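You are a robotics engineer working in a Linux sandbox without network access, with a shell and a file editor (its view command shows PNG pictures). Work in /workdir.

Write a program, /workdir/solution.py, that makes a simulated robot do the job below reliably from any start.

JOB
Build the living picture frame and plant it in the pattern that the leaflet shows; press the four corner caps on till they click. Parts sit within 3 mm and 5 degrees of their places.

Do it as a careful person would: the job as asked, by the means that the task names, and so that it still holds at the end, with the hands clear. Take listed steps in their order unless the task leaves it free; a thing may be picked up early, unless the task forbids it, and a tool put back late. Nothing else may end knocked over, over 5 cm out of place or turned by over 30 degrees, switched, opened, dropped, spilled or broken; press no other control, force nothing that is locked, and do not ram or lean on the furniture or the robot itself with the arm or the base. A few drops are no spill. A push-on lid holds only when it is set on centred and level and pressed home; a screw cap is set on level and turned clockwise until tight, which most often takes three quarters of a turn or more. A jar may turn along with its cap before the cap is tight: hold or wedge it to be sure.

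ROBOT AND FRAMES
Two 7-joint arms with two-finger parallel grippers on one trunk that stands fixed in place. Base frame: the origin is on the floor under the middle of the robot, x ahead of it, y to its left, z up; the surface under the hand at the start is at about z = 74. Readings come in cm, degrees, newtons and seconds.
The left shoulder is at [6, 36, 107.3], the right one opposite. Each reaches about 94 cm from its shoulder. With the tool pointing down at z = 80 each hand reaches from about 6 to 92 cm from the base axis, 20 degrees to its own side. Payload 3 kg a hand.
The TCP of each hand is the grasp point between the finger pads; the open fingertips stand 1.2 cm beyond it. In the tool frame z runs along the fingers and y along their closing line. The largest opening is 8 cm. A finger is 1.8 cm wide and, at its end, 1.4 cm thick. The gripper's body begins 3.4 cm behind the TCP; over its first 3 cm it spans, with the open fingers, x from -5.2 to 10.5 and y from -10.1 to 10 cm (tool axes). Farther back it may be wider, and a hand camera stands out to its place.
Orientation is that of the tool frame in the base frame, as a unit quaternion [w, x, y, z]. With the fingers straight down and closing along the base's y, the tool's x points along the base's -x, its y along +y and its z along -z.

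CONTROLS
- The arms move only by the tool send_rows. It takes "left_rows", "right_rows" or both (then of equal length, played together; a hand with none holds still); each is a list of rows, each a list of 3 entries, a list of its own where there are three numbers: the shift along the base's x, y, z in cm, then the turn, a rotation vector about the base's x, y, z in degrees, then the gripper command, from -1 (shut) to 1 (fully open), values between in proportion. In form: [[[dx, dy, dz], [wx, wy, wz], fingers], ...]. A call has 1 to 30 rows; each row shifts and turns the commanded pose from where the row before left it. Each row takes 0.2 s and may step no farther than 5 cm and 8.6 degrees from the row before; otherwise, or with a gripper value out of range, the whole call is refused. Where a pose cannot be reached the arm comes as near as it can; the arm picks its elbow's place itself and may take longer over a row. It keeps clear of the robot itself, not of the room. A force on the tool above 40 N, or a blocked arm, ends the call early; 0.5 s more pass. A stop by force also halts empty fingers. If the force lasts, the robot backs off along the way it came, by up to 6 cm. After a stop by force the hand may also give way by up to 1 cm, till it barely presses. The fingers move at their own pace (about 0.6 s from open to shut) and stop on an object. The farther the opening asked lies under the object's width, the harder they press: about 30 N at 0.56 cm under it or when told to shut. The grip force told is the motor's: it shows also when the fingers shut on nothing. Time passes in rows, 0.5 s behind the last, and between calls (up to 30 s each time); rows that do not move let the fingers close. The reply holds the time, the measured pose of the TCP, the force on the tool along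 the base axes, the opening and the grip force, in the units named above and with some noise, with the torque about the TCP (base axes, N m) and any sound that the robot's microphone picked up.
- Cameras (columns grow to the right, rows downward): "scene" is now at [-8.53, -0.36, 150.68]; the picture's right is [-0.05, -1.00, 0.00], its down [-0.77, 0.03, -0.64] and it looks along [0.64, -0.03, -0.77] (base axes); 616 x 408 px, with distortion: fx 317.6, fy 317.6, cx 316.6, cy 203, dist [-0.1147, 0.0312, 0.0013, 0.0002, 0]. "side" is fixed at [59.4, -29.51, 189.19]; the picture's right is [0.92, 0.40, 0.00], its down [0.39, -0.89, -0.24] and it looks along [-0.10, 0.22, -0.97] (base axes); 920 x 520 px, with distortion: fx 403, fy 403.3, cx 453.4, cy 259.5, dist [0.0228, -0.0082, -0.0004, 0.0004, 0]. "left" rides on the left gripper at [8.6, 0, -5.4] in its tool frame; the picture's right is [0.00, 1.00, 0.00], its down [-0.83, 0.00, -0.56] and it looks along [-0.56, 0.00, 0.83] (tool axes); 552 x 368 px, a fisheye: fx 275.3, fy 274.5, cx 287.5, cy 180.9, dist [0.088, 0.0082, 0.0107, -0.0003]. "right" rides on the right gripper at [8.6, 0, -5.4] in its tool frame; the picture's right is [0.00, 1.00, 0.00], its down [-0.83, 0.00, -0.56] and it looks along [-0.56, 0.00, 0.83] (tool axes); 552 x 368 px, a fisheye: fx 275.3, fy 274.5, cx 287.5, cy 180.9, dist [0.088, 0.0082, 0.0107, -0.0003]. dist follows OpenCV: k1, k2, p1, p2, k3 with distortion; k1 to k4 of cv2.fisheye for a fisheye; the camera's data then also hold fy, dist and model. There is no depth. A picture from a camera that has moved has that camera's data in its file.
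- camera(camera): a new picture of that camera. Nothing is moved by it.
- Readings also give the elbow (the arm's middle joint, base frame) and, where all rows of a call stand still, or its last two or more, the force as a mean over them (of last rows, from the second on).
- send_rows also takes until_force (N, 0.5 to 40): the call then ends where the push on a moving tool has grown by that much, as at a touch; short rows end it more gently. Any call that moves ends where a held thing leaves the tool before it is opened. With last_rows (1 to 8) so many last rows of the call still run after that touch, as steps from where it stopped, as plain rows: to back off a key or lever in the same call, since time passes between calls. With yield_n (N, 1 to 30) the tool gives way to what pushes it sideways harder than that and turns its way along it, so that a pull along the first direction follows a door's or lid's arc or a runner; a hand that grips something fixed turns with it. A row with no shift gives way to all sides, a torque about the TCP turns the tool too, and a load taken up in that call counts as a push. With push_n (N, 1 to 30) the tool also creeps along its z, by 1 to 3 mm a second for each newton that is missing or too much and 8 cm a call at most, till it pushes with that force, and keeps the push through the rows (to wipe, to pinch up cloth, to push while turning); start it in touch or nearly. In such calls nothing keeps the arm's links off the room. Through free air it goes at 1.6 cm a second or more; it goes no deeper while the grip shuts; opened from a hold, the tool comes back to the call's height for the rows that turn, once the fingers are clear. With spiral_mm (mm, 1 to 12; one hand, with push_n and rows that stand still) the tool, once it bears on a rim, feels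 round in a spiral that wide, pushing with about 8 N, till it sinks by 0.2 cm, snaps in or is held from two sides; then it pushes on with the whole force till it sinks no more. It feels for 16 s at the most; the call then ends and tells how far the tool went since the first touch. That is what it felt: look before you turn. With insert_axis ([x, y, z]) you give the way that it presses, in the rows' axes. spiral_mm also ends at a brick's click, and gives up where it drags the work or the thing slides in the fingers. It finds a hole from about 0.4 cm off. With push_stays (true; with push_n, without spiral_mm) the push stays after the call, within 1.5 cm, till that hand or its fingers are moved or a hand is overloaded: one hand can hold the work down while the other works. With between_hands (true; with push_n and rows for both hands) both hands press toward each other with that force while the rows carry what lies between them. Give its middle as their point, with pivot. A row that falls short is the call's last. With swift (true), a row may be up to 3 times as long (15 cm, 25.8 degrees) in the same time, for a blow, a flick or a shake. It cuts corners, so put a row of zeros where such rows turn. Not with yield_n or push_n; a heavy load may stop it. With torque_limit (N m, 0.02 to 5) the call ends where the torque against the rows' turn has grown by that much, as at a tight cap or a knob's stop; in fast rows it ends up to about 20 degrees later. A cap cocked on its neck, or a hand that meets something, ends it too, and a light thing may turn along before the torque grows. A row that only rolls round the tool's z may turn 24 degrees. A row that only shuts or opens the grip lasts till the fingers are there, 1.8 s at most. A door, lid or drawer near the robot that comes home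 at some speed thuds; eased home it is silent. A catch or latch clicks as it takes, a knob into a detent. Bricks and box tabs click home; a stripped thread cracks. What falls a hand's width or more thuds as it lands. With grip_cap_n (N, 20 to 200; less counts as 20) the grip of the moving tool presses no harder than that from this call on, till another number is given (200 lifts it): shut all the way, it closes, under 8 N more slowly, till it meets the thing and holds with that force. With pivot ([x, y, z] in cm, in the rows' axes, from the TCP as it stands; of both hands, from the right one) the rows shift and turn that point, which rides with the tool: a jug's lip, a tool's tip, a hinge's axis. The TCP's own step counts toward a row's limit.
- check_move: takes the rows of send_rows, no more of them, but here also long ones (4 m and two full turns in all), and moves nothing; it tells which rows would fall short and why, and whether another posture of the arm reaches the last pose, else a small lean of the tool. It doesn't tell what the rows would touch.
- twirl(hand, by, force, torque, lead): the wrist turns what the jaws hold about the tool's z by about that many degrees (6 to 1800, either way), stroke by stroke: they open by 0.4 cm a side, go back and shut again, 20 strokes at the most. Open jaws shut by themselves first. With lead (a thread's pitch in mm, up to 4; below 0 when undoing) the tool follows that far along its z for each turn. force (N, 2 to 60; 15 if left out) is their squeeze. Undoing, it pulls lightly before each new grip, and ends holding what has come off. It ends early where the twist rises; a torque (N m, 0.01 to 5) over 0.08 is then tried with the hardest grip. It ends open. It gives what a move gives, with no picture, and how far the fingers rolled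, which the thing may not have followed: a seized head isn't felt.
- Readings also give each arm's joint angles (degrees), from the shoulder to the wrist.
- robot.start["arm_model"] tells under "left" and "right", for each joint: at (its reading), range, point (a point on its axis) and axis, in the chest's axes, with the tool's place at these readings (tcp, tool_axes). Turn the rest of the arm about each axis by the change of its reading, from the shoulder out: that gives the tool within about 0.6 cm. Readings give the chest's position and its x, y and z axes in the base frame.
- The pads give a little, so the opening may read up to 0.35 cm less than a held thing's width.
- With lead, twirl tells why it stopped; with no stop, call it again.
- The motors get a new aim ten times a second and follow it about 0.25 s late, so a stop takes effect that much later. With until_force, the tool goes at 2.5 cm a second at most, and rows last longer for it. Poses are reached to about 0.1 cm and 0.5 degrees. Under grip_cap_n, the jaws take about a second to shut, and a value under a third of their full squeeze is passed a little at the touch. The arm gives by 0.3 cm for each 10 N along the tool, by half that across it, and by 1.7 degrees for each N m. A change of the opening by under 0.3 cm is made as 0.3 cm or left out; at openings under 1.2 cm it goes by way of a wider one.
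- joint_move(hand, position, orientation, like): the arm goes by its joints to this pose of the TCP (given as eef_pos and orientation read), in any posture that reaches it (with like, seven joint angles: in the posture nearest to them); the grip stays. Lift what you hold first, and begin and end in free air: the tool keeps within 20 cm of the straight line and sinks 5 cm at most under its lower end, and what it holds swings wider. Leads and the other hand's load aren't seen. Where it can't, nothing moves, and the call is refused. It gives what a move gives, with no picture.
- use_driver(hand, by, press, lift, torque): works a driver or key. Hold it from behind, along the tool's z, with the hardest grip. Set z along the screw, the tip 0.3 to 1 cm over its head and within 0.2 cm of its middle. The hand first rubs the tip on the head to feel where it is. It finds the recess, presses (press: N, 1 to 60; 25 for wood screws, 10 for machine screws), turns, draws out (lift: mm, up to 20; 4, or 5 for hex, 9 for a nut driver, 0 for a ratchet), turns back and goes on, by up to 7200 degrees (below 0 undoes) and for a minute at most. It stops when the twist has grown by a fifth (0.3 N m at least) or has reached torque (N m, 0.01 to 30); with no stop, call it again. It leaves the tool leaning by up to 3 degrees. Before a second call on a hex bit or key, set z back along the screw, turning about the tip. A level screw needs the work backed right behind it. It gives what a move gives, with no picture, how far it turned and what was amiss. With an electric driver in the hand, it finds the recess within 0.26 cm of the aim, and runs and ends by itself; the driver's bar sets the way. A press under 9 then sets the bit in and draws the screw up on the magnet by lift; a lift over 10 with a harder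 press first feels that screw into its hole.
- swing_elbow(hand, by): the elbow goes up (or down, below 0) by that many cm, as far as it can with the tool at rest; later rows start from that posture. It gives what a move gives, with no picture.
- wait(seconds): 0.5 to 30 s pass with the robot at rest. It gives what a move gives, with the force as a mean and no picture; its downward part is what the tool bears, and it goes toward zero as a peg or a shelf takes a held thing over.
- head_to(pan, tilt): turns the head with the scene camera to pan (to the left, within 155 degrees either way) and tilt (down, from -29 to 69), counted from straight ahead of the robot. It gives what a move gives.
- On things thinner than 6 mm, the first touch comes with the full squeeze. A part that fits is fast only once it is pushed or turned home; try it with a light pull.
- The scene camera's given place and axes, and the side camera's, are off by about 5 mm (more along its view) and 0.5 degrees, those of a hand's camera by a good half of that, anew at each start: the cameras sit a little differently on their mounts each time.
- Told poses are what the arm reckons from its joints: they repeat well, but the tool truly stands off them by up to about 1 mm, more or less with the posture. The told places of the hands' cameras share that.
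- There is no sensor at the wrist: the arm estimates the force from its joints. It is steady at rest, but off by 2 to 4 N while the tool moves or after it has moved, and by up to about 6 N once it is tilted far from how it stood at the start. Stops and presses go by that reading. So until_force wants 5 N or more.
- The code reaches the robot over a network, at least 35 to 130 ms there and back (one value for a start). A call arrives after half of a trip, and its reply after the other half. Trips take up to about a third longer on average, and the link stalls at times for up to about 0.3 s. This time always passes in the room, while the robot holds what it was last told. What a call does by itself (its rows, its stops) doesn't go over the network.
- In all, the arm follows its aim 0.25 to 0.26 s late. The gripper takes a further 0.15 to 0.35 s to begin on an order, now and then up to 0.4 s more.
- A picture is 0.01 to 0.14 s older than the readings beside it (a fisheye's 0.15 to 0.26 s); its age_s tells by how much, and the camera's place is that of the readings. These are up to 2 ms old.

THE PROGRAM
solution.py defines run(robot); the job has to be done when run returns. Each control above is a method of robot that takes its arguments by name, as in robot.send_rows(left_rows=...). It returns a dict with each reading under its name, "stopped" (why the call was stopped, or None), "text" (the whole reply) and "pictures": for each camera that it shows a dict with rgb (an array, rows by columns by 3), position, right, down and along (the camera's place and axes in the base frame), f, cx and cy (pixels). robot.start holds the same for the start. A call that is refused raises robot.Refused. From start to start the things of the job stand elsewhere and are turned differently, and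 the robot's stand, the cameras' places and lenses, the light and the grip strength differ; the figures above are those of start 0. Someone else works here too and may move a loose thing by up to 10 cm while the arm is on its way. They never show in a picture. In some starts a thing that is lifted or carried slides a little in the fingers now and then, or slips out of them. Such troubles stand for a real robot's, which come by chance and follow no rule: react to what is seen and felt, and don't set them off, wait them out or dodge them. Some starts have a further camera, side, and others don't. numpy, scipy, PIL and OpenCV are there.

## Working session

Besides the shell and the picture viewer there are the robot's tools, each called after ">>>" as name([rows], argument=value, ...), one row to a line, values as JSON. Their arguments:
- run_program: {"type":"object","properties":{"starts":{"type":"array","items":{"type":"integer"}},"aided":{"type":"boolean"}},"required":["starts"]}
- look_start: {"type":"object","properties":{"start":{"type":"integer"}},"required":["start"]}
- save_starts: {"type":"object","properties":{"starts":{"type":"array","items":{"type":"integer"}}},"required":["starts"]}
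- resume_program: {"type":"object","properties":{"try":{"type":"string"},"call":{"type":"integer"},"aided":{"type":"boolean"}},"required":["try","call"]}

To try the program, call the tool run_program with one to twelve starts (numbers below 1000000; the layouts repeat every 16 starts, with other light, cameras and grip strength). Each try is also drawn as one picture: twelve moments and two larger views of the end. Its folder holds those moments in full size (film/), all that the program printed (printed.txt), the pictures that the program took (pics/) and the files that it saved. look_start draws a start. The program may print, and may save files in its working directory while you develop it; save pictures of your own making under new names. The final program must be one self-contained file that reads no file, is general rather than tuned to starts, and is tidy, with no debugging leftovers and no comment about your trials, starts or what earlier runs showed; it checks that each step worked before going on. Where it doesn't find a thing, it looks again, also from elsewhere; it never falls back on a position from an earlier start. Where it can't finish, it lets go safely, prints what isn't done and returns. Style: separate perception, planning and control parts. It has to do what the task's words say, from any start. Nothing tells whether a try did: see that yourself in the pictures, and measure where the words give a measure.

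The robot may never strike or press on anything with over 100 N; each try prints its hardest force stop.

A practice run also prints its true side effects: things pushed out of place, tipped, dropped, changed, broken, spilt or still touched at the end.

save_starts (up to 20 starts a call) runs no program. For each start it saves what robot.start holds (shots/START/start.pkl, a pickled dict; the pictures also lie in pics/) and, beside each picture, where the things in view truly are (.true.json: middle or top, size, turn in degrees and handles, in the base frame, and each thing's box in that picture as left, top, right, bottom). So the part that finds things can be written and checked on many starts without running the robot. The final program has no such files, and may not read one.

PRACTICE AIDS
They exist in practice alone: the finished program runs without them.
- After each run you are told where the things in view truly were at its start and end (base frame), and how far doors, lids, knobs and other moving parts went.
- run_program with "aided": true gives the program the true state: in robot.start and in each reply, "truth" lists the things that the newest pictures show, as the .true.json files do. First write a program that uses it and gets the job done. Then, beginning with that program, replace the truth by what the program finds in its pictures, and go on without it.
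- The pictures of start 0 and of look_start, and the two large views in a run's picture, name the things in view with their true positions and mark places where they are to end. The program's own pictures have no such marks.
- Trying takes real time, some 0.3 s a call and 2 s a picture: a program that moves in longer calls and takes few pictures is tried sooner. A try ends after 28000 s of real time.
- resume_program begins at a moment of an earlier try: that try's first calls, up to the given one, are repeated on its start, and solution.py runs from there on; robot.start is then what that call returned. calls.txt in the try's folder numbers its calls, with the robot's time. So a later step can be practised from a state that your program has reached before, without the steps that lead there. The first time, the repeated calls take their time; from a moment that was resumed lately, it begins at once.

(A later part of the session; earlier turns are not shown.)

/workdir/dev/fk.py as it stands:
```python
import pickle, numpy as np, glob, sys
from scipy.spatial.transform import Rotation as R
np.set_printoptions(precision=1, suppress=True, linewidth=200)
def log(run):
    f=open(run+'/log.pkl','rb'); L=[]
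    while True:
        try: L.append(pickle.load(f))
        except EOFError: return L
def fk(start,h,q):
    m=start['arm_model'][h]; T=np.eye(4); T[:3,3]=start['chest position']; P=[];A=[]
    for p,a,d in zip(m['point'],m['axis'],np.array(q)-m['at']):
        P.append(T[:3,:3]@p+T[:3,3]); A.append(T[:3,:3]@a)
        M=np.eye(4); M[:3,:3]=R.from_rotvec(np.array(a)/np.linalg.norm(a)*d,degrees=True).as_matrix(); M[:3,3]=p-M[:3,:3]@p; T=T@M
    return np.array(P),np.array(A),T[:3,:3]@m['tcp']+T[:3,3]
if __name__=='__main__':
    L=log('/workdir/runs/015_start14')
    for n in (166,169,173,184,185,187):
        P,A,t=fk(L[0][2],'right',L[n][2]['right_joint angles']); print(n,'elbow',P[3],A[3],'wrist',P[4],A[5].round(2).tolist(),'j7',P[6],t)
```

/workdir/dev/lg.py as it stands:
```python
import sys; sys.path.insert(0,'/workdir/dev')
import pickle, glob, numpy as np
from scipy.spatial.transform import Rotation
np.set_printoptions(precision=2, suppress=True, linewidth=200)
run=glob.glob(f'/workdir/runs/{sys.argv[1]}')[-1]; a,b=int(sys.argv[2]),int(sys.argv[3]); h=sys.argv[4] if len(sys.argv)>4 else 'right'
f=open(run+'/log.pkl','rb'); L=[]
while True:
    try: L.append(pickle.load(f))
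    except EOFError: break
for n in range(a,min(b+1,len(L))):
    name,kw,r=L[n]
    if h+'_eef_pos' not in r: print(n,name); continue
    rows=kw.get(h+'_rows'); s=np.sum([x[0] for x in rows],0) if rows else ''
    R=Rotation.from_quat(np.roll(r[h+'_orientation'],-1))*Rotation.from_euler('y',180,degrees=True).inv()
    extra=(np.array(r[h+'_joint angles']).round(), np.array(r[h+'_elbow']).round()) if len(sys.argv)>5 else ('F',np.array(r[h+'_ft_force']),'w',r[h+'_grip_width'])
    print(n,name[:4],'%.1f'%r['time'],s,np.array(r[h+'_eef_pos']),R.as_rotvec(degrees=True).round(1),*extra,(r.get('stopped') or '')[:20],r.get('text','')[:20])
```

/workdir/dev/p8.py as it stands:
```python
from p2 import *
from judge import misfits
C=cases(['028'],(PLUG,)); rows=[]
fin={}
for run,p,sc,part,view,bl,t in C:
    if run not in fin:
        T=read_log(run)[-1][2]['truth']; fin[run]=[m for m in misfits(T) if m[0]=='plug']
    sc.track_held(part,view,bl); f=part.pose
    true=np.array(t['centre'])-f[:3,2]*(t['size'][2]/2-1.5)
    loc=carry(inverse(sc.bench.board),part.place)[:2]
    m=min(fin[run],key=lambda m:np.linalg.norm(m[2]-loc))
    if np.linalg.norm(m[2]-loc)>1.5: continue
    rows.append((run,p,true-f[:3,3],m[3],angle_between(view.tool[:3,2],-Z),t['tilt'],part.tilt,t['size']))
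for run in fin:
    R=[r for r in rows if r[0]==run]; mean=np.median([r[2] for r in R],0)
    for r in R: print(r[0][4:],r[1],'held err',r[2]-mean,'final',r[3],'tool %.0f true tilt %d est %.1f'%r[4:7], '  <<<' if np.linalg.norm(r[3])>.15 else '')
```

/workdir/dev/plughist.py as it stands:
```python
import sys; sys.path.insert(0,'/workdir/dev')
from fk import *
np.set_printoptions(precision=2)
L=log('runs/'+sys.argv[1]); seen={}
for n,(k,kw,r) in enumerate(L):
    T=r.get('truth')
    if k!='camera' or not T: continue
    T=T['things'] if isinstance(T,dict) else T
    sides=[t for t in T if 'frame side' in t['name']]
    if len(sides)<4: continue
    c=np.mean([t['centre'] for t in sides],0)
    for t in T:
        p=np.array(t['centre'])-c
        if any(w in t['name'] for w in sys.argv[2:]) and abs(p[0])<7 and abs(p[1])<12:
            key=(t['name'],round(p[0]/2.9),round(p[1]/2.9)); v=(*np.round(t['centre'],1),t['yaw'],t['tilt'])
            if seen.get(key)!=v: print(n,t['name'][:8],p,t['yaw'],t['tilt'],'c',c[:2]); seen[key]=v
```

>>> run_program(starts=[79,73,41,48,49,50,52,55], aided=true)

```text
start 79: the program ran to its end; ended at 927 s after 617 calls; force stops 0; side effects: none; picture: runs/029_start79/film.png
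truly, at the start (base frame, cm): long frame side middle [70.0, -29.0, 76.9], turned 0.0 degrees; short frame side middle [88.7, -40.5, 76.9], turned 8.0 degrees; long frame side middle [70.0, -34.5, 76.9], turned 0.0 degrees; short frame side middle [88.3, -54.1, 76.9], turned -94.0 degrees; long divider middle [56.5, -9.5, 76.8], turned -90.0 degrees; short divider middle [59.5, -41.0, 76.6], turned 0.0 degrees; short divider middle [59.5, -45.5, 76.6], turned 0.0 degrees; short divider middle [59.5, -50.0, 76.6], turned 0.0 degrees; purple echeveria plug middle [87.0, 34.6, 77.8], turned -47.0 degrees; blue echeveria plug middle [53.3, 36.9, 77.5], turned 106.0 degrees; golden sedum plug middle [84.4, 20.8, 77.9], turned 0.0 degrees; houseleek plug middle [61.5, 12.4, 77.8], turned -90.0 degrees; houseleek plug middle [70.5, 34.0, 77.8], turned -136.0 degrees; golden sedum plug middle [81.5, 13.0, 77.9], turned 159.0 degrees; blue echeveria plug middle [72.8, 25.6, 77.8], turned 106.0 degrees; purple echeveria plug middle [83.1, 27.5, 77.8], turned 5.0 degrees
truly, at the end (base frame, cm): long frame side middle [65.6, -9.5, 78.1], turned 90.0 degrees; short frame side middle [72.1, 2.8, 78.1], turned 0.0 degrees; long frame side middle [78.5, -9.5, 78.1], turned 90.0 degrees; short frame side middle [72.1, -21.7, 78.1], turned 0.0 degrees; long divider middle [72.1, -9.4, 77.6], turned -90.0 degrees; short divider middle [72.1, -9.5, 77.8], turned -2.0 degrees; short divider middle [72.1, -3.6, 77.8], turned 0.0 degrees; short divider middle [72.1, -15.3, 77.8], turned 0.0 degrees; purple echeveria plug middle [69.1, -18.1, 79.0], turned -89.0 degrees; blue echeveria plug middle [69.4, -12.2, 79.0], turned 90.0 degrees; golden sedum plug middle [69.2, -6.6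, 79.1], turned -90.0 degrees; houseleek plug middle [74.9, -18.2, 79.0], turned 0.0 degrees; houseleek plug middle [69.1, -0.8, 79.0], turned -90.0 degrees; golden sedum plug middle [75.0, -12.4, 79.1], turned -180.0 degrees; blue echeveria plug middle [74.9, -6.8, 79.0], turned 0.0 degrees; purple echeveria plug middle [75.0, -0.8, 79.0], turned 89.0 degrees
The frame is built and planted.

start 73: the program ran to its end; ended at 1139 s after 721 calls; force stops 0; side effects: none; picture: runs/029_start73/film.png
truly, at the start (base frame, cm): long frame side middle [70.0, -19.0, 76.9], turned 0.0 degrees; short frame side middle [76.5, -30.0, 76.9], turned 0.0 degrees; long frame side middle [70.0, -24.5, 76.9], turned 0.0 degrees; short frame side middle [81.6, -45.2, 76.8], turned -120.0 degrees; long divider middle [56.5, 0.5, 76.8], turned -90.0 degrees; short divider middle [59.5, -31.0, 76.6], turned 0.0 degrees; short divider middle [59.5, -35.5, 76.6], turned 0.0 degrees; short divider middle [59.5, -40.0, 76.6], turned 0.0 degrees; purple echeveria plug middle [76.1, 21.4, 77.8], turned -153.0 degrees; blue echeveria plug middle [61.8, 44.2, 77.8], turned -93.0 degrees; golden sedum plug middle [83.3, 32.5, 77.9], turned -89.0 degrees; houseleek plug middle [61.5, 22.4, 77.8], turned -90.0 degrees; houseleek plug middle [53.6, 41.7, 77.8], turned -4.0 degrees; golden sedum plug middle [73.2, 37.8, 77.9], turned -37.0 degrees; blue echeveria plug middle [90.1, 40.5, 77.8], turned -153.0 degrees; purple echeveria plug middle [73.8, 47.7, 77.3], turned 83.0 degrees
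truly, at the end (base frame, cm): long frame side middle [65.9, 0.4, 78.1], turned 90.0 degrees; short frame side middle [72.3, 12.7, 78.1], turned 0.0 degrees; long frame side middle [78.8, 0.5, 78.1], turned 90.0 degrees; short frame side middle [72.4, -11.8, 78.1], turned -180.0 degrees; long divider middle [72.3, 0.5, 77.6], turned -90.0 degrees; short divider middle [72.3, 0.5, 77.8], turned 0.0 degrees; short divider middle [72.3, -5.3, 77.8], turned 0.0 degrees; short divider middle [72.3, 6.3, 77.8], turned 0.0 degrees; purple echeveria plug middle [75.2, 9.2, 79.0], turned -90.0 degrees; blue echeveria plug middle [75.2, 3.4, 79.0], turned 179.0 degrees; golden sedum plug middle [75.3, -2.6, 79.1], turned 180.0 degrees; houseleek plug middle [75.2, -8.1, 79.0], turned -1.0 degrees; houseleek plug middle [69.4, 9.2, 79.0], turned 0.0 degrees; golden sedum plug middle [69.5, 3.4, 79.1], turned 1.0 degrees; blue echeveria plug middle [69.5, -2.4, 79.0], turned 180.0 degrees; purple echeveria plug middle [69.5, -8.1, 79.0], turned 0.0 degrees
The frame is built and planted.

start 41: the program ran to its end; ended at 1415 s after 773 calls; force stops 0; side effects: none; picture: runs/029_start41/film.png
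truly, at the start (base frame, cm): long frame side middle [70.0, -19.0, 76.9], turned 0.0 degrees; short frame side middle [76.5, -30.0, 76.9], turned 0.0 degrees; long frame side middle [70.0, -24.5, 76.9], turned 0.0 degrees; short frame side middle [81.6, -45.2, 76.8], turned -120.0 degrees; long divider middle [56.5, 0.5, 76.8], turned -90.0 degrees; short divider middle [59.5, -31.0, 76.6], turned 0.0 degrees; short divider middle [59.5, -35.5, 76.6], turned 0.0 degrees; short divider middle [59.5, -40.0, 76.6], turned 0.0 degrees; purple echeveria plug middle [76.1, 21.4, 77.8], turned -153.0 degrees; blue echeveria plug middle [61.8, 44.2, 77.8], turned -93.0 degrees; golden sedum plug middle [83.3, 32.5, 77.9], turned -89.0 degrees; houseleek plug middle [61.5, 22.4, 77.8], turned -90.0 degrees; houseleek plug middle [53.6, 41.7, 77.8], turned -4.0 degrees; golden sedum plug middle [73.2, 37.8, 77.9], turned -37.0 degrees; blue echeveria plug middle [90.1, 40.5, 77.8], turned -153.0 degrees; purple echeveria plug middle [73.8, 47.7, 77.3], turned 83.0 degrees
truly, at the end (base frame, cm): long frame side middle [65.5, 0.5, 78.1], turned 90.0 degrees; short frame side middle [72.1, 12.8, 78.1], turned 0.0 degrees; long frame side middle [78.4, 0.4, 78.1], turned 90.0 degrees; short frame side middle [72.0, -11.8, 78.1], turned 180.0 degrees; long divider middle [56.5, 0.5, 76.8], turned -90.0 degrees; short divider middle [59.5, -31.0, 76.6], turned 0.0 degrees; short divider middle [59.5, -35.5, 76.6], turned 0.0 degrees; short divider middle [59.5, -40.0, 76.6], turned 0.0 degrees; purple echeveria plug middle [76.1, 21.4, 77.8], turned -153.0 degrees; blue echeveria plug middle [61.8, 44.2, 77.8], turned -93.0 degrees; golden sedum plug middle [83.3, 32.5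, 77.9], turned -89.0 degrees; houseleek plug middle [61.5, 22.4, 77.8], turned -90.0 degrees; houseleek plug middle [53.6, 41.7, 77.8], turned -4.0 degrees; golden sedum plug middle [73.2, 37.8, 77.9], turned -37.0 degrees; blue echeveria plug middle [90.1, 40.5, 77.8], turned -153.0 degrees; purple echeveria plug middle [73.8, 47.7, 77.3], turned 83.0 degrees
Stopped, because no way was found to put in the cap at x -6.4, y -12.2 of the board. Not in place: cap at x -6

start 48: the program ran to its end; ended at 927 s after 614 calls; force stops 0; side effects: none; picture: runs/029_start48/film.png
truly, at the start (base frame, cm): long frame side middle [55.0, -24.0, 76.9], turned 0.0 degrees; short frame side middle [75.6, -44.7, 76.9], turned 178.0 degrees; long frame side middle [55.0, -29.5, 76.9], turned 0.0 degrees; short frame side middle [61.5, -40.2, 76.9], turned 0.0 degrees; long divider middle [41.5, -4.5, 76.8], turned -90.0 degrees; short divider middle [44.5, -36.0, 76.6], turned 0.0 degrees; short divider middle [44.5, -40.5, 76.6], turned 0.0 degrees; short divider middle [44.5, -45.0, 76.6], turned 0.0 degrees; purple echeveria plug middle [56.4, 15.6, 77.8], turned 93.0 degrees; blue echeveria plug middle [41.2, 38.5, 77.8], turned 105.0 degrees; golden sedum plug middle [65.8, 14.0, 77.9], turned 136.0 degrees; houseleek plug middle [46.5, 17.4, 77.8], turned -90.0 degrees; houseleek plug middle [48.9, 36.6, 77.8], turned 134.0 degrees; golden sedum plug middle [46.5, 26.2, 77.9], turned -90.0 degrees; blue echeveria plug middle [67.9, 25.2, 77.8], turned -173.0 degrees; purple echeveria plug middle [70.2, 35.8, 77.8], turned 38.0 degrees
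truly, at the end (base frame, cm): long frame side middle [50.7, -4.4, 78.1], turned 90.0 degrees; short frame side middle [57.1, -16.7, 78.1], turned -180.0 degrees; long frame side middle [63.5, -4.5, 78.1], turned 90.0 degrees; short frame side middle [57.1, 7.8, 78.1], turned 0.0 degrees; long divider middle [57.1, -4.4, 77.6], turned -90.0 degrees; short divider middle [57.1, -4.5, 77.8], turned 0.0 degrees; short divider middle [57.2, 1.3, 77.8], turned 0.0 degrees; short divider middle [57.1, -10.2, 77.8], turned 0.0 degrees; purple echeveria plug middle [54.3, -13.0, 79.0], turned 90.0 degrees; blue echeveria plug middle [54.3, -7.4, 79.0], turned 0.0 degrees; golden sedum plug middle [54.3, -1.6, 79.1], turned 0.0 degrees; houseleek plug middle [60.0, -13.1, 79.0], turned 180.0 degrees; houseleek plug middle [54.2, 4.2, 79.0], turned 90.0 degrees; golden sedum plug middle [60.0, -7.4, 79.1], turned 179.0 degrees; blue echeveria plug middle [60.1, -1.5, 79.0], turned 90.0 degrees; purple echeveria plug middle [60.1, 4.2, 79.0], turned 0.0 degrees
The frame is built and planted.

start 49: the program ran to its end; ended at 924 s after 620 calls; force stops 0; side effects: none; picture: runs/029_start49/film.png
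truly, at the start (base frame, cm): long frame side middle [54.0, -12.5, 76.9], turned 176.0 degrees; short frame side middle [61.5, -25.0, 76.9], turned 0.0 degrees; long frame side middle [55.0, -19.5, 76.9], turned 0.0 degrees; short frame side middle [74.0, -28.7, 76.9], turned 97.0 degrees; long divider middle [41.5, 5.5, 76.8], turned -90.0 degrees; short divider middle [44.5, -26.0, 76.6], turned 0.0 degrees; short divider middle [44.5, -30.5, 76.6], turned 0.0 degrees; short divider middle [44.5, -35.0, 76.6], turned 0.0 degrees; purple echeveria plug middle [51.4, 48.2, 77.8], turned -35.0 degrees; blue echeveria plug middle [39.0, 45.7, 77.8], turned 28.0 degrees; golden sedum plug middle [61.1, 37.4, 77.9], turned 141.0 degrees; houseleek plug middle [46.5, 27.4, 77.8], turned -90.0 degrees; houseleek plug middle [75.0, 36.7, 77.8], turned 94.0 degrees; golden sedum plug middle [67.3, 28.5, 77.9], turned 45.0 degrees; blue echeveria plug middle [72.5, 49.6, 77.8], turned -8.0 degrees; purple echeveria plug middle [59.5, 23.9, 77.8], turned 14.0 degrees
truly, at the end (base frame, cm): long frame side middle [50.6, 5.5, 78.1], turned -90.0 degrees; short frame side middle [57.2, 17.7, 78.1], turned 0.0 degrees; long frame side middle [63.5, 5.4, 78.1], turned 90.0 degrees; short frame side middle [57.1, -6.8, 78.1], turned 0.0 degrees; long divider middle [57.1, 5.4, 77.6], turned -90.0 degrees; short divider middle [57.1, -0.4, 77.8], turned 0.0 degrees; short divider middle [57.2, 11.2, 77.8], turned 0.0 degrees; short divider middle [57.1, 5.5, 77.8], turned 0.0 degrees; purple echeveria plug middle [60.0, 14.2, 79.0], turned -90.0 degrees; blue echeveria plug middle [54.2, 2.6, 79.0], turned -90.0 degrees; golden sedum plug middle [54.2, 8.3, 79.1], turned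 90.0 degrees; houseleek plug middle [60.0, -3.2, 79.0], turned 180.0 degrees; houseleek plug middle [54.2, 14.2, 79.0], turned 180.0 degrees; golden sedum plug middle [59.9, 2.6, 79.1], turned 0.0 degrees; blue echeveria plug middle [60.0, 8.4, 79.0], turned -90.0 degrees; purple echeveria plug middle [54.2, -3.2, 79.0], turned 0.0 degrees
The frame is built and planted.

start 50: the program ran to its end; ended at 975 s after 641 calls; force stops 0; side effects: none; picture: runs/029_start50/film.png
truly, at the start (base frame, cm): long frame side middle [60.0, -14.0, 76.9], turned 0.0 degrees; short frame side middle [81.1, -36.3, 76.9], turned -72.0 degrees; long frame side middle [60.0, -19.5, 76.9], turned 0.0 degrees; short frame side middle [66.5, -30.2, 76.9], turned 0.0 degrees; long divider middle [46.5, 5.5, 76.8], turned -90.0 degrees; short divider middle [49.5, -26.0, 76.6], turned 0.0 degrees; short divider middle [49.5, -30.5, 76.6], turned 0.0 degrees; short divider middle [49.5, -35.0, 76.6], turned 0.0 degrees; purple echeveria plug middle [67.4, 24.2, 77.8], turned 130.0 degrees; blue echeveria plug middle [48.1, 48.5, 77.8], turned -90.0 degrees; golden sedum plug middle [68.6, 32.5, 77.9], turned 17.0 degrees; houseleek plug middle [69.4, 52.6, 77.3], turned -4.0 degrees; houseleek plug middle [68.5, 44.7, 77.8], turned -19.0 degrees; golden sedum plug middle [58.0, 46.9, 77.9], turned 126.0 degrees; blue echeveria plug middle [77.8, 38.4, 77.8], turned -16.0 degrees; purple echeveria plug middle [78.7, 48.6, 77.8], turned -41.0 degrees
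truly, at the end (base frame, cm): long frame side middle [55.8, 5.5, 78.1], turned 90.0 degrees; short frame side middle [62.3, -6.7, 78.1], turned 0.0 degrees; long frame side middle [68.7, 5.6, 78.1], turned 90.0 degrees; short frame side middle [62.2, 17.8, 78.1], turned 0.0 degrees; long divider middle [62.3, 5.6, 77.6], turned -90.0 degrees; short divider middle [62.3, -0.2, 77.8], turned 0.0 degrees; short divider middle [62.3, 11.4, 77.8], turned 0.0 degrees; short divider middle [62.3, 5.6, 77.8], turned 0.0 degrees; purple echeveria plug middle [59.4, -3.1, 79.0], turned 90.0 degrees; blue echeveria plug middle [59.4, 2.8, 79.0], turned -180.0 degrees; golden sedum plug middle [65.2, 2.7, 79.1], turned -90.0 degrees; houseleek plug middle [59.3, 14.2, 79.0], turned -90.0 degrees; houseleek plug middle [65.2, -3.1, 79.0], turned -180.0 degrees; golden sedum plug middle [59.4, 8.5, 79.1], turned 0.0 degrees; blue echeveria plug middle [65.2, 8.4, 79.0], turned -90.0 degrees; purple echeveria plug middle [65.1, 14.3, 79.0], turned -90.0 degrees
The frame is built and planted.

start 52: the program ran to its end; ended at 1006 s after 643 calls; force stops 0; side effects: none; picture: runs/029_start52/film.png
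truly, at the start (base frame, cm): long frame side middle [55.0, -14.0, 76.9], turned 0.0 degrees; short frame side middle [61.3, -27.2, 76.9], turned -21.0 degrees; long frame side middle [55.0, -19.5, 76.9], turned 0.0 degrees; short frame side middle [61.1, -39.4, 76.9], turned 3.0 degrees; long divider middle [41.5, 5.5, 76.8], turned -90.0 degrees; short divider middle [44.5, -26.0, 76.6], turned 0.0 degrees; short divider middle [44.5, -30.5, 76.6], turned 0.0 degrees; short divider middle [44.5, -35.0, 76.6], turned 0.0 degrees; purple echeveria plug middle [59.4, 27.6, 77.8], turned 109.0 degrees; blue echeveria plug middle [73.4, 33.7, 77.8], turned 155.0 degrees; golden sedum plug middle [65.5, 36.2, 77.9], turned -90.0 degrees; houseleek plug middle [54.5, 52.3, 77.4], turned -151.0 degrees; houseleek plug middle [57.5, 43.6, 77.8], turned -58.0 degrees; golden sedum plug middle [66.0, 25.6, 77.9], turned 180.0 degrees; blue echeveria plug middle [56.0, 36.2, 77.8], turned -90.0 degrees; purple echeveria plug middle [72.9, 48.2, 77.8], turned 107.0 degrees
truly, at the end (base frame, cm): long frame side middle [50.7, 5.4, 78.1], turned 90.0 degrees; short frame side middle [57.2, -6.8, 78.1], turned 0.0 degrees; long frame side middle [63.6, 5.4, 78.1], turned 90.0 degrees; short frame side middle [57.1, 17.7, 78.1], turned 0.0 degrees; long divider middle [57.2, 5.4, 77.6], turned -90.0 degrees; short divider middle [57.2, -0.4, 77.8], turned 0.0 degrees; short divider middle [57.2, 11.2, 77.8], turned 0.0 degrees; short divider middle [57.2, 5.4, 77.8], turned 0.0 degrees; purple echeveria plug middle [54.4, -3.3, 79.0], turned 90.0 degrees; blue echeveria plug middle [60.1, 8.3, 79.0], turned 91.0 degrees; golden sedum plug middle [60.1, 2.5, 79.1],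 turned -179.0 degrees; houseleek plug middle [54.3, 14.0, 79.0], turned -90.0 degrees; houseleek plug middle [60.1, -3.3, 79.0], turned 180.0 degrees; golden sedum plug middle [54.3, 8.3, 79.1], turned 90.0 degrees; blue echeveria plug middle [54.3, 2.4, 79.0], turned 180.0 degrees; purple echeveria plug middle [60.1, 14.1, 79.0], turned 90.0 degrees
The frame is built and planted.

start 55: the program ran to its end; ended at 963 s after 647 calls; force stops 0; side effects: none; picture: runs/029_start55/film.png
truly, at the start (base frame, cm): long frame side middle [65.0, -29.0, 76.9], turned 0.0 degrees; short frame side middle [71.5, -40.0, 76.9], turned 0.0 degrees; long frame side middle [65.0, -34.5, 76.9], turned 0.0 degrees; short frame side middle [71.5, -45.2, 76.9], turned 0.0 degrees; long divider middle [51.5, -9.5, 76.8], turned -90.0 degrees; short divider middle [54.5, -41.0, 76.6], turned 0.0 degrees; short divider middle [54.5, -45.5, 76.6], turned 0.0 degrees; short divider middle [54.5, -50.0, 76.6], turned 0.0 degrees; purple echeveria plug middle [78.0, 34.0, 77.8], turned -4.0 degrees; blue echeveria plug middle [50.4, 31.7, 77.8], turned -173.0 degrees; golden sedum plug middle [82.1, 24.8, 77.9], turned 81.0 degrees; houseleek plug middle [67.5, 10.3, 77.8], turned 102.0 degrees; houseleek plug middle [69.9, 29.9, 77.8], turned -5.0 degrees; golden sedum plug middle [56.5, 21.2, 77.9], turned -90.0 degrees; blue echeveria plug middle [59.1, 33.2, 77.8], turned -142.0 degrees; purple echeveria plug middle [75.8, 11.2, 77.8], turned 47.0 degrees
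truly, at the end (base frame, cm): long frame side middle [60.6, -9.5, 78.1], turned 90.0 degrees; short frame side middle [67.1, 2.8, 78.1], turned 0.0 degrees; long frame side middle [73.6, -9.5, 78.1], turned 90.0 degrees; short frame side middle [67.1, -21.8, 78.1], turned 0.0 degrees; long divider middle [67.1, -9.5, 77.6], turned -90.0 degrees; short divider middle [67.1, -9.6, 77.8], turned 0.0 degrees; short divider middle [67.1, -3.7, 77.8], turned 0.0 degrees; short divider middle [67.2, -15.3, 77.8], turned 0.0 degrees; purple echeveria plug middle [69.9, -0.8, 79.0], turned -1.0 degrees; blue echeveria plug middle [64.2, -12.4, 79.0], turned 90.0 degrees; golden sedum plug middle [64.2, -6.9, 79.1], turned 0.0 degrees; houseleek plug middle [70.0, -18.2, 79.0], turned 90.0 degrees; houseleek plug middle [64.3, -0.8, 79.0], turned 0.0 degrees; golden sedum plug middle [70.1, -12.4, 79.1], turned -180.0 degrees; blue echeveria plug middle [70.0, -6.6, 79.0], turned 90.0 degrees; purple echeveria plug middle [64.3, -18.2, 79.0], turned 1.0 degrees
The frame is built and planted.
```

```bash
cd /workdir; python3 dev/judge.py 029; python3 dev/pe2.py 029 | head -4; grep -n "PLAN\|Mishap\|search\|!!" runs/029_start41/trace.txt | cut -c1-210 | sed -n 6,80p
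```

```text
029_start41 not done
029_start48 927s long frame 0.04 0.0 0 0|short frame 0.06 0.0 0 0|long div 0.05 0.0 0 0|short div 0.09 0.0 0 0|plug 0.18 0.1 1 0
029_start49 924s long frame 0.10 0.0 0 0|short frame 0.08 0.0 0 0|long div 0.04 0.0 0 0|short div 0.08 0.0 0 0|plug 0.11 0.1 0 0
029_start50 975s long frame 0.08 0.0 0 0|short frame 0.07 0.0 0 0|long div 0.05 0.0 0 0|short div 0.06 0.0 0 0|plug 0.15 0.1 0 0
029_start52 1006s long frame 0.07 0.0 0 0|short frame 0.08 0.0 0 0|long div 0.04 0.0 0 0|short div 0.05 0.0 0 0|plug 0.13 0.1 1 0
029_start55 963s long frame 0.11 0.0 0 0|short frame 0.11 0.0 0 0|long div 0.01 0.0 0 0|short div 0.09 0.0 0 0|plug 0.29 0.1 1 0
029_start73 1139s long frame 0.07 0.0 0 0|short frame 0.07 0.0 0 0|long div 0.05 0.0 0 0|short div 0.06 0.0 0 0|plug 0.18 0.1 1 0
029_start79 927s long frame 0.09 0.0 0 0|short frame 0.06 0.0 0 0|long div 0.06 0.0 0 0|short div 0.06 0.0 2 0|plug 0.27 0.1 1 0
56 plugs mean [ 0.02 -0.  ] sd [0.06 0.08] largest [0.14 0.15 0.15 0.18 0.18 0.25 0.27 0.29]
0.29 029_start55 [-2.9  2.9] [-0.   -0.29] 0 l off 0.3 z 1.8 yaw -90 tilt 10 [-0.06  0.01 -0.1  -1.95 -3.67  0.45]
0.27 029_start79 [-2.9 -2.9] [0.22 0.16] 19 l off 0.3 z 1.8 yaw 0 tilt 10 [ 0.07  0.    0.03  2.48  1.06 -0.44]
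0.25 029_start79 [2.9 2.9] [-0.08 -0.24] 0 l off 0.6 z 1.8 yaw -90 tilt 20 [-0.04 -0.02  0.03  0.03  0.57 -0.06]
0.18 029_start73 [ 2.9 -2.9] [ 0.06 -0.17] 0 l off 0.3 z 1.8 yaw -90 tilt 10 [-0.07  0.01 -0.03 -0.04  5.54  0.05]
36:[173 p41 290s] PLAN 0.7s short side [76.4, -30.0, 76.9] t0 -> short side at x 0.0, y 12.3 of the board r c2.1 o4.2 k0 g[-2.3, 0.0, 0.9] yaw -0>-0 tilt 10>10
49:[209 p47 343s] PLAN 0.4s short side [81.5, -45.3, 76.7] t9 -> short side at x 0.0, y -12.3 of the board r c1.5 o4.2 k0 g[0.7, 0.0, 0.9] yaw 60>-0 tilt 9>0
61:[240 p52 391s] PLAN 0.5s cap [87.7, -29.4, 75.6] t0 -> cap at x 6.4, y 12.2 of the board r c8.5 o4.0 k0 g[0.0, 0.0, 1.0] yaw 11>30 tilt 30>30
68:[262 p54 424s] !! ['heard: snap'] None
69:[266 p54 429s] PLAN 0.3s cap [91.2, -35.3, 75.6] t0 -> cap at x 6.4, y -12.2 of the board r c7.6 o4.0 k0 g[0.0, 0.0, 1.0] yaw -6>30 tilt 30>30
75:[284 p56 459s] !! ['heard: snap'] stopped in row 7 (right hand): the force on the tool changed by as much as was asked; the commanded pose now lies on the row's line, as far along as the tool got
77:[287 p56 463s] PLAN 9.8s None
78:[297 p59 486s] search 1.0s dropped [] new ['cap [90.5, -45.8, 74.7] t0'] missing ['cap'] MB 331
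79:[311 p63 506s] search 2.4s dropped ['short divider [59.4, -30.9, 76.6] t0', 'short divider [59.4, -35.4, 76.6] t0', 'short divider [59.4, -40.0, 76.6] t0'] new ['cap [52.1, -45.6, 74.7] t0'] missing ['short 
82:[326 p67 532s] search 0.5s dropped [] new [] missing ['short divider'] MB 331
83:[357 p77 580s] search 5.0s dropped [] new ['short divider [59.4, -31.0, 76.5] t0', 'short divider [59.5, -35.5, 76.6] t0', 'short divider [59.4, -40.0, 76.6] t0'] missing [] MB 331
84:[357 p77 580s] PLAN 0.9s cap [52.1, -45.5, 74.7] t0 -> cap at x -6.4, y 12.2 of the board r c2.7 o4.0 k0 g[0.1, -0.2, 0.8] yaw 83>45 tilt 0>0
87:[368 p78 607s] !! ['heard: thud'] stopped in row 17 (right hand): the held thing left the tool; the commanded pose is now the measured one
88:[368 p78 607s] Mishap: the cap slipped out of the fingers.
92:[383 p82 630s] search 1.5s dropped [] new ['cap [62.2, -2.4, 75.6] t0'] missing [] MB 331
93:[383 p82 630s] PLAN 2.2s cap [62.2, -2.4, 75.6] t0 -> cap at x -6.4, y 12.2 of the board r c2.9 o4.0 k0 g[0.1, -0.0, 1.1] yaw 5>45 tilt 10>10
100:[405 p84 673s] !! ['heard: snap'] None
101:[409 p84 678s] PLAN 4.5s None
102:[420 p87 699s] search 1.2s dropped [] new ['cap [90.6, -45.8, 74.7] t0'] missing [] MB 331
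105:[434 p91 724s] search 0.4s dropped [] new [] missing [] MB 331
106:[434 p91 724s] PLAN 4.3s None
107:[445 p94 752s] search 1.2s dropped [] new ['cap [90.6, -45.8, 74.7] t0'] missing [] MB 331
110:[458 p98 775s] search 0.4s dropped [] new [] missing [] MB 331
111:[458 p98 775s] PLAN 4.0s None
112:[470 p101 803s] search 1.1s dropped [] new ['cap [90.6, -45.8, 74.7] t0'] missing [] MB 331
115:[483 p105 825s] search 0.4s dropped [] new [] missing [] MB 331
116:[483 p105 825s] PLAN 4.2s None
118:[494 p108 851s] search 1.1s dropped [] new ['cap [90.6, -45.8, 74.7] t0'] missing [] MB 331
121:[507 p112 874s] search 0.4s dropped [] new [] missing [] MB 331
122:[507 p112 874s] PLAN 3.9s None
124:[518 p115 900s] search 1.1s dropped [] new ['cap [90.6, -45.8, 74.7] t0'] missing [] MB 331
127:[531 p119 923s] search 0.4s dropped [] new [] missing [] MB 331
128:[531 p119 923s] PLAN 4.1s None
129:[539 p121 945s] search 0.8s dropped [] new ['cap [90.6, -45.8, 74.6] t0'] missing [] MB 331
132:[552 p125 966s] search 0.3s dropped [] new [] missing [] MB 331
133:[552 p125 966s] PLAN 4.0s None
134:[559 p127 987s] search 0.7s dropped [] new ['cap [90.6, -45.8, 74.7] t0'] missing [] MB 331
137:[573 p131 1009s] search 0.3s dropped [] new [] missing [] MB 331
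138:[573 p131 1009s] PLAN 3.8s None
140:[584 p134 1036s] search 1.0s dropped [] new ['cap [90.6, -45.8, 74.6] t0'] missing [] MB 331
143:[599 p138 1062s] search 0.4s dropped [] new [] missing [] MB 331
144:[599 p138 1062s] PLAN 4.0s None
145:[609 p141 1086s] search 1.0s dropped [] new ['cap [90.6, -45.8, 74.6] t0'] missing [] MB 331
148:[624 p145 1112s] search 0.4s dropped [] new [] missing [] MB 331
149:[624 p145 1112s] PLAN 4.0s None
151:[636 p148 1140s] search 1.0s dropped [] new ['cap [90.6, -45.8, 74.7] t0'] missing [] MB 331
154:[651 p152 1164s] search 0.4s dropped [] new [] missing [] MB 331
155:[651 p152 1164s] PLAN 4.1s None
156:[662 p155 1192s] search 1.1s dropped [] new ['cap [90.6, -45.8, 74.6] t0'] missing [] MB 331
159:[676 p159 1214s] search 0.3s dropped [] new [] missing [] MB 331
160:[676 p159 1214s] PLAN 3.5s None
161:[688 p162 1240s] search 1.0s dropped [] new ['cap [90.6, -45.8, 74.7] t0'] missing [] MB 331
164:[704 p166 1267s] search 0.3s dropped [] new [] missing [] MB 331
165:[704 p166 1267s] PLAN 3.6s None
168:[716 p169 1293s] search 1.0s dropped [] new ['cap [90.6, -45.8, 74.6] t0'] missing [] MB 331
171:[730 p173 1318s] search 0.3s dropped [] new [] missing [] MB 331
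172:[730 p173 1318s] PLAN 3.6s None
173:[737 p175 1340s] search 0.6s dropped [] new ['cap [90.6, -45.8, 74.6] t0'] missing [] MB 331
176:[750 p179 1361s] search 0.3s dropped [] new [] missing [] MB 331
177:[750 p179 1361s] PLAN 3.5s None
178:[757 p181 1381s] search 0.6s dropped [] new ['cap [90.6, -45.8, 74.6] t0'] missing [] MB 331
181:[770 p185 1402s] search 0.3s dropped [] new [] missing [] MB 331
182:[770 p185 1402s] PLAN 3.2s None/workdir/dev/pe2.py:18: RuntimeWarning: Mean of empty slice.
  for lo,hi in ((0,5),(5,15),(15,25),(25,50)): k=(t>=lo)&(t<hi); print('tilt',lo,hi,k.sum(),np.sqrt((e[k]**2).mean()).round(3),e[k].max().round(2))
numpy/_core/_methods.py:144: RuntimeWarning: invalid value encountered in scalar divide
  ret = ret.dtype.type(ret / rcount)
Traceback (most recent call last):
  File "/workdir/dev/pe2.py", line 18, in <module>
    for lo,hi in ((0,5),(5,15),(15,25),(25,50)): k=(t>=lo)&(t<hi); print('tilt',lo,hi,k.sum(),np.sqrt((e[k]**2).mean()).round(3),e[k].max().round(2))
                                                                                                                                 ~~~~~~~~^^
ValueError: zero-size array to reduction operation maximum which has no identity
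```

```bash
cd /workdir/dev; sed -i "s/C=cases(\['028'\]/C=cases(sys.argv[1:]/" p8.py; sed -i "s/    for r in R: print/    for r in R:\n      if np.linalg.norm(r[3])>.14 or abs(r[5]-r[6])>1.5: print/" p8.py; python3 p8.py 029_start4[89] 029_start5 029_start7 029_start48 029_start49; cd ..; grep -A8 "gold plug at x -2.9, y 2.9" runs/029_start55/trace.txt | cut -c1-200;  grep -A8 "plug at x -2.9, y -2.9\|plug at x 2.9, y 2.9" runs/029_start79/trace.txt | cut -c1-200
```

```text
start48 88 held err [0.01 0.   0.02] final [0.11 0.15] tool 0 true tilt 0 est 0.2   <<<
start48 88 held err [0.01 0.   0.02] final [0.11 0.15] tool 0 true tilt 0 est 0.2   <<<
start50 89 held err [0. 0. 0.] final [0.02 0.15] tool 0 true tilt 0 est 0.2 
start55 87 held err [-0.06 -0.03  0.01] final [-0.   -0.29] tool 10 true tilt 5 est 4.5   <<<
start73 84 held err [ 0.    0.02 -0.07] final [ 0.06 -0.17] tool 10 true tilt 0 est 5.5   <<<
start73 87 held err [-0.09 -0.04  0.07] final [-0.06  0.13] tool 20 true tilt 0 est 0.3 
start73 109 held err [-0.01  0.04  0.04] final [0.04 0.15] tool 10 true tilt 3 est 3.7   <<<
start79 70 held err [ 0.01 -0.01 -0.04] final [-0.08 -0.24] tool 20 true tilt 0 est 0.7   <<<
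start79 85 held err [ 0.    0.05 -0.07] final [0.22 0.16] tool 10 true tilt 4 est 2.8   <<<
[570 p85 850s] PLAN 0.1s gold plug [82.1, 24.8, 76.5] t0 -> gold plug at x -2.9, y 2.9 of the board l c2.5 o6.7 k0 g[0.0, 0.3, 1.8] yaw -9>-90 tilt 10>10
[574 p86 856s]   track True [ 0.    0.02  0.04 -0.34 -0.21 -0.39] sup 0.92
[579 p86 865s]   hold 4.51
[584 p87 872s]   held [-0.06  0.01 -0.1  -1.95 -3.67  0.45] sup 0.85
[584 p87 872s]   board [ 0.01  0.02 -0.03] 0.92 [ 0.13 -0.09  0.06]
[588 p87 878s]   lined [0.04 0.  ] [-0.13  0.2  -0.19]
[594 p88 885s]   board [-0.   -0.   -0.02] 0.95 [ 0.14 -0.07  0.03]
[594 p88 885s]   examine True 1 [ 0.02 -0.08  0.  ] [0.08 0.14]
[594 p88 885s] PLAN 0.1s blue plug [50.4, 31.7, 76.4] t0 -> blue plug at x -2.9, y -2.9 of the board l c2.5 o6.7 k0 g[-0.0, 0.0, 1.8] yaw 7>-90 tilt 0>0
[437 p68 657s] PLAN 0.2s blue plug [72.8, 25.6, 76.4] t0 -> blue plug at x 2.9, y 2.9 of the board l c3.7 o6.7 k0 g[0.6, -0.0, 1.8] yaw 17>-90 tilt 20>20
[440 p69 662s]   track True [ 0.05  0.    0.01  0.    0.02 -0.61] sup 0.83
[445 p69 670s]   hold 4.55
[448 p69 674s]   elbow left 22.5 12.1
[452 p70 680s]   held [-0.04 -0.02  0.03  0.03  0.57 -0.06] sup 0.72
[452 p70 680s]   board [-0.08  0.05  0.02] 0.83 [0.12 0.04 0.19]
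[456 p70 686s]   lined [-0.03 -0.03] [-0.12  0.29  0.18]
[462 p71 694s]   board [-0.02  0.01  0.01] 0.87 [0.04 0.09 0.21]
[462 p71 694s]   examine True 1 [-0.05 -0.16  0.01] [0.16 0.18]
--
[564 p83 845s] PLAN 0.1s blue plug [53.3, 36.2, 76.3] t19 -> blue plug at x -2.9, y -2.9 of the board l c3.9 o6.7 k0 g[-0.3, 0.0, 1.8] yaw 16>0 tilt 19>10
[567 p84 851s]   track True [-0.    0.22  0.08  0.77  4.65  0.79] sup 0.78
[572 p84 859s]   hold 4.52
[577 p85 868s]   held [ 0.07  0.    0.03  2.48  1.06 -0.44] sup 0.66
[577 p85 868s]   board [-0.03 -0.04  0.01] 0.87 [0.09 0.12 0.3 ]
[581 p85 874s]   lined [ 0.02 -0.01] [-0.06 -0.08 -0.12]
[587 p86 881s]   board [ 0.01 -0.03  0.04] 0.89 [0.06 0.09 0.32]
[587 p86 881s]   examine True 1 [-0.02  0.04 -0.  ] [0.04 0.1 ]
[587 p86 881s] PLAN 0.0s purple plug [87.0, 34.5, 76.4] t0 -> purple plug at x -2.9, y -8.7 of the board l c5.9 o6.7 k0 g[-1.1, 0.0, 1.6] yaw 44>0 tilt 20>20
```

```bash
cd /workdir; python3 dev/lg.py 029_start79 451 461 left;  python3 dev/lg.py 029_start79 576 586 left; python3 dev/lg.py 029_start55 583 593 left; python3 dev/plughist.py 029_start79 plug div | tail -22 | head -18
```

```text
451 wait 680.2  [75.05 -6.09 87.9 ] [-15.5 -15.7 -88.8] F [-0.5 -1.  -0.8] w 4.52  
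452 camera
453 send 683.0 [-0.1   0.17 -2.99] [74.97 -5.9  84.96] [-16.4 -16.4 -89.2] F [ 0.8 -1.7 -0.6] w 4.52  
454 send 684.2 [-0.02 -0.02 -0.45] [74.88 -5.88 84.48] [-16.6 -16.  -88.7] F [ 0.2 -1.  -0.7] w 4.52  
455 send 685.2 [ 0.03 -0.02 -0.37] [74.94 -5.94 84.12] [-16.6 -16.  -88.7] F [ 0.6 -1.  -0.7] w 4.52  
456 send 686.1 [ 0.    0.01 -0.36] [74.92 -5.95 83.74] [-16.6 -16.  -88.7] F [ 0.7 -0.8 -0.5] w 4.52  
457 send 688.3 [ 0.    0.   -1.84] [74.95 -5.99 81.9 ] [-16.6 -16.  -88.7] F [-0.2 -0.6  0. ] w 4.52  
458 send 689.5 [0. 0. 0.] [74.97 -5.96 81.87] [-16.1 -16.1 -89.1] F [-0.3 -1.3  0.1] w 4.93  
459 wait 690.7  [74.97 -5.96 81.87] [-16.1 -16.1 -89.1] F [-0.3 -1.3  0.1] w 4.93  
460 send 692.5 [0.  0.  6.5] [74.92 -5.9  88.44] [-16.1 -16.1 -89.1] F [ 0.  -1.5 -1.1] w 4.93  
461 wait 693.6  [74.92 -5.91 88.4 ] [-16.1 -16.1 -89.1] F [ 0.  -1.5 -1.2] w 4.93  
576 wait 868.1  [ 68.97 -12.3   87.89] [  0.1 -10.    0.2] F [ 0.1 -0.6 -0.4] w 4.52  
577 camera
578 send 871.0 [-0.11 -0.11 -2.92] [ 68.81 -12.36  84.93] [  2.5 -11.4  -0.2] F [-0.2 -0.7 -0.9] w 4.52  
579 send 871.9 [ 0.05 -0.05 -0.36] [ 68.9  -12.4   84.57] [  2.4 -11.4  -0.2] F [-0.5 -1.1 -0.1] w 4.52  
580 send 872.9 [-0.02 -0.   -0.4 ] [ 68.9  -12.4   84.21] [  2.4 -11.4  -0.2] F [ 0.  -1.3 -0.5] w 4.52  
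581 send 873.9 [-0.01 -0.   -0.39] [ 68.88 -12.41  83.82] [  2.4 -11.4  -0.2] F [-0.3 -1.8 -0.9] w 4.52  
582 send 875.6 [ 0.    0.   -1.05] [ 68.81 -12.43  82.76] [  2.5 -11.4  -0.2] F [-0.8 -1.2 -0.9] w 4.52  
583 send 876.9 [0. 0. 0.] [ 68.85 -12.44  82.76] [  2.5 -10.9  -0.2] F [-0.6 -1.3 -0.2] w 4.93  
584 wait 878.0  [ 68.85 -12.44  82.77] [  2.5 -10.9  -0.2] F [-0.5 -1.4 -0.2] w 4.93  
585 send 879.8 [0.  0.  6.5] [ 68.85 -12.47  89.25] [  2.5 -10.9  -0.2] F [-0.8 -1.1 -0.7] w 4.93  
586 wait 881.0  [ 68.85 -12.46  89.21] [  2.5 -10.8  -0.2] F [-0.9 -0.9 -0.7] w 4.93  
583 wait 872.4  [64.25 -6.36 87.8 ] [ -8.1  -8.1 -89.2] F [1.4 2.1 1.2] w 4.49  
584 camera
585 send 875.2 [ 0.01  0.06 -3.03] [64.18 -6.37 84.77] [ -6.5  -3.7 -89.7] F [0.3 1.3 2.3] w 4.49  
586 send 876.3 [ 0.08  0.07 -0.4 ] [64.34 -6.28 84.43] [ -6.4  -3.1 -89.7] F [0.9 0.4 3. ] w 4.49  
587 send 877.5 [-0.04 -0.01 -0.46] [64.34 -6.27 83.95] [ -6.5  -2.9 -89.7] F [0.1 0.1 3.3] w 4.49  
588 send 878.4 [-0.03 -0.01 -0.33] [64.31 -6.29 83.64] [ -6.9  -3.3 -89.7] F [-0.1  0.9  2.1] w 4.49  
589 send 880.2 [ 0.    0.   -1.07] [64.24 -6.27 82.61] [ -6.9  -3.3 -89.7] F [0.2 1.3 2.1] w 4.49  
590 send 881.4 [0. 0. 0.] [64.24 -6.27 82.62] [ -6.9  -3.3 -89.7] F [0.1 1.4 2.8] w 4.89  
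591 wait 882.5  [64.24 -6.27 82.61] [ -6.9  -3.3 -89.7] F [-0.1  1.2  2.8] w 4.89  
592 send 884.3 [0.  0.  6.5] [64.27 -6.27 89.1 ] [ -6.9  -3.3 -89.7] F [0.7 0.9 0.1] w 4.89  
593 wait 885.4  [64.27 -6.27 89.08] [ -6.9  -3.3 -89.7] F [0.9 1.  0.1] w 4.89  
385 short di [ 0.03  5.88 -0.3 ] 0.0 0 c [72.07 -9.47]
401 short di [-0.07 -5.72  6.5 ] 0.0 1 c [72.07 -9.47]
412 short di [-0.07 -5.62 -0.3 ] 0.0 0 c [72.07 -9.47]
427 purple e [2.93 8.78 9.3 ] 90.0 1 c [72.07 -9.47]
437 purple e [2.93 8.67 0.9 ] 89.0 0 c [72.07 -9.47]
452 blue ech [3.03 2.77 9.3 ] 0.0 0 c [72.07 -9.47]
462 short di [ 0.03 -0.03 -0.3 ] -2.0 0 c [72.07 -9.47]
462 short di [-0.07 -5.83 -0.3 ] 0.0 1 c [72.07 -9.47]
462 blue ech [2.83 2.67 0.9 ] 0.0 0 c [72.07 -9.47]
477 golden s [ 2.93 -2.83  9.6 ] 180.0 1 c [72.07 -9.47]
487 golden s [ 2.93 -2.93  1.  ] -180.0 0 c [72.07 -9.47]
501 houselee [ 2.93 -8.63  9.2 ] 0.0 0 c [72.07 -9.47]
511 houselee [ 2.83 -8.72  0.9 ] 0.0 0 c [72.07 -9.47]
529 houselee [-2.97  8.67  9.2 ] -90.0 0 c [72.07 -9.47]
540 houselee [-2.97  8.67  0.9 ] -90.0 0 c [72.07 -9.47]
554 golden s [-2.97  2.88  9.4 ] -90.0 1 c [72.07 -9.47]
564 golden s [-2.87  2.88  1.  ] -90.0 0 c [72.07 -9.47]
577 blue ech [-2.77 -2.72  9.2 ] 90.0 4 c [72.07 -9.47]
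```

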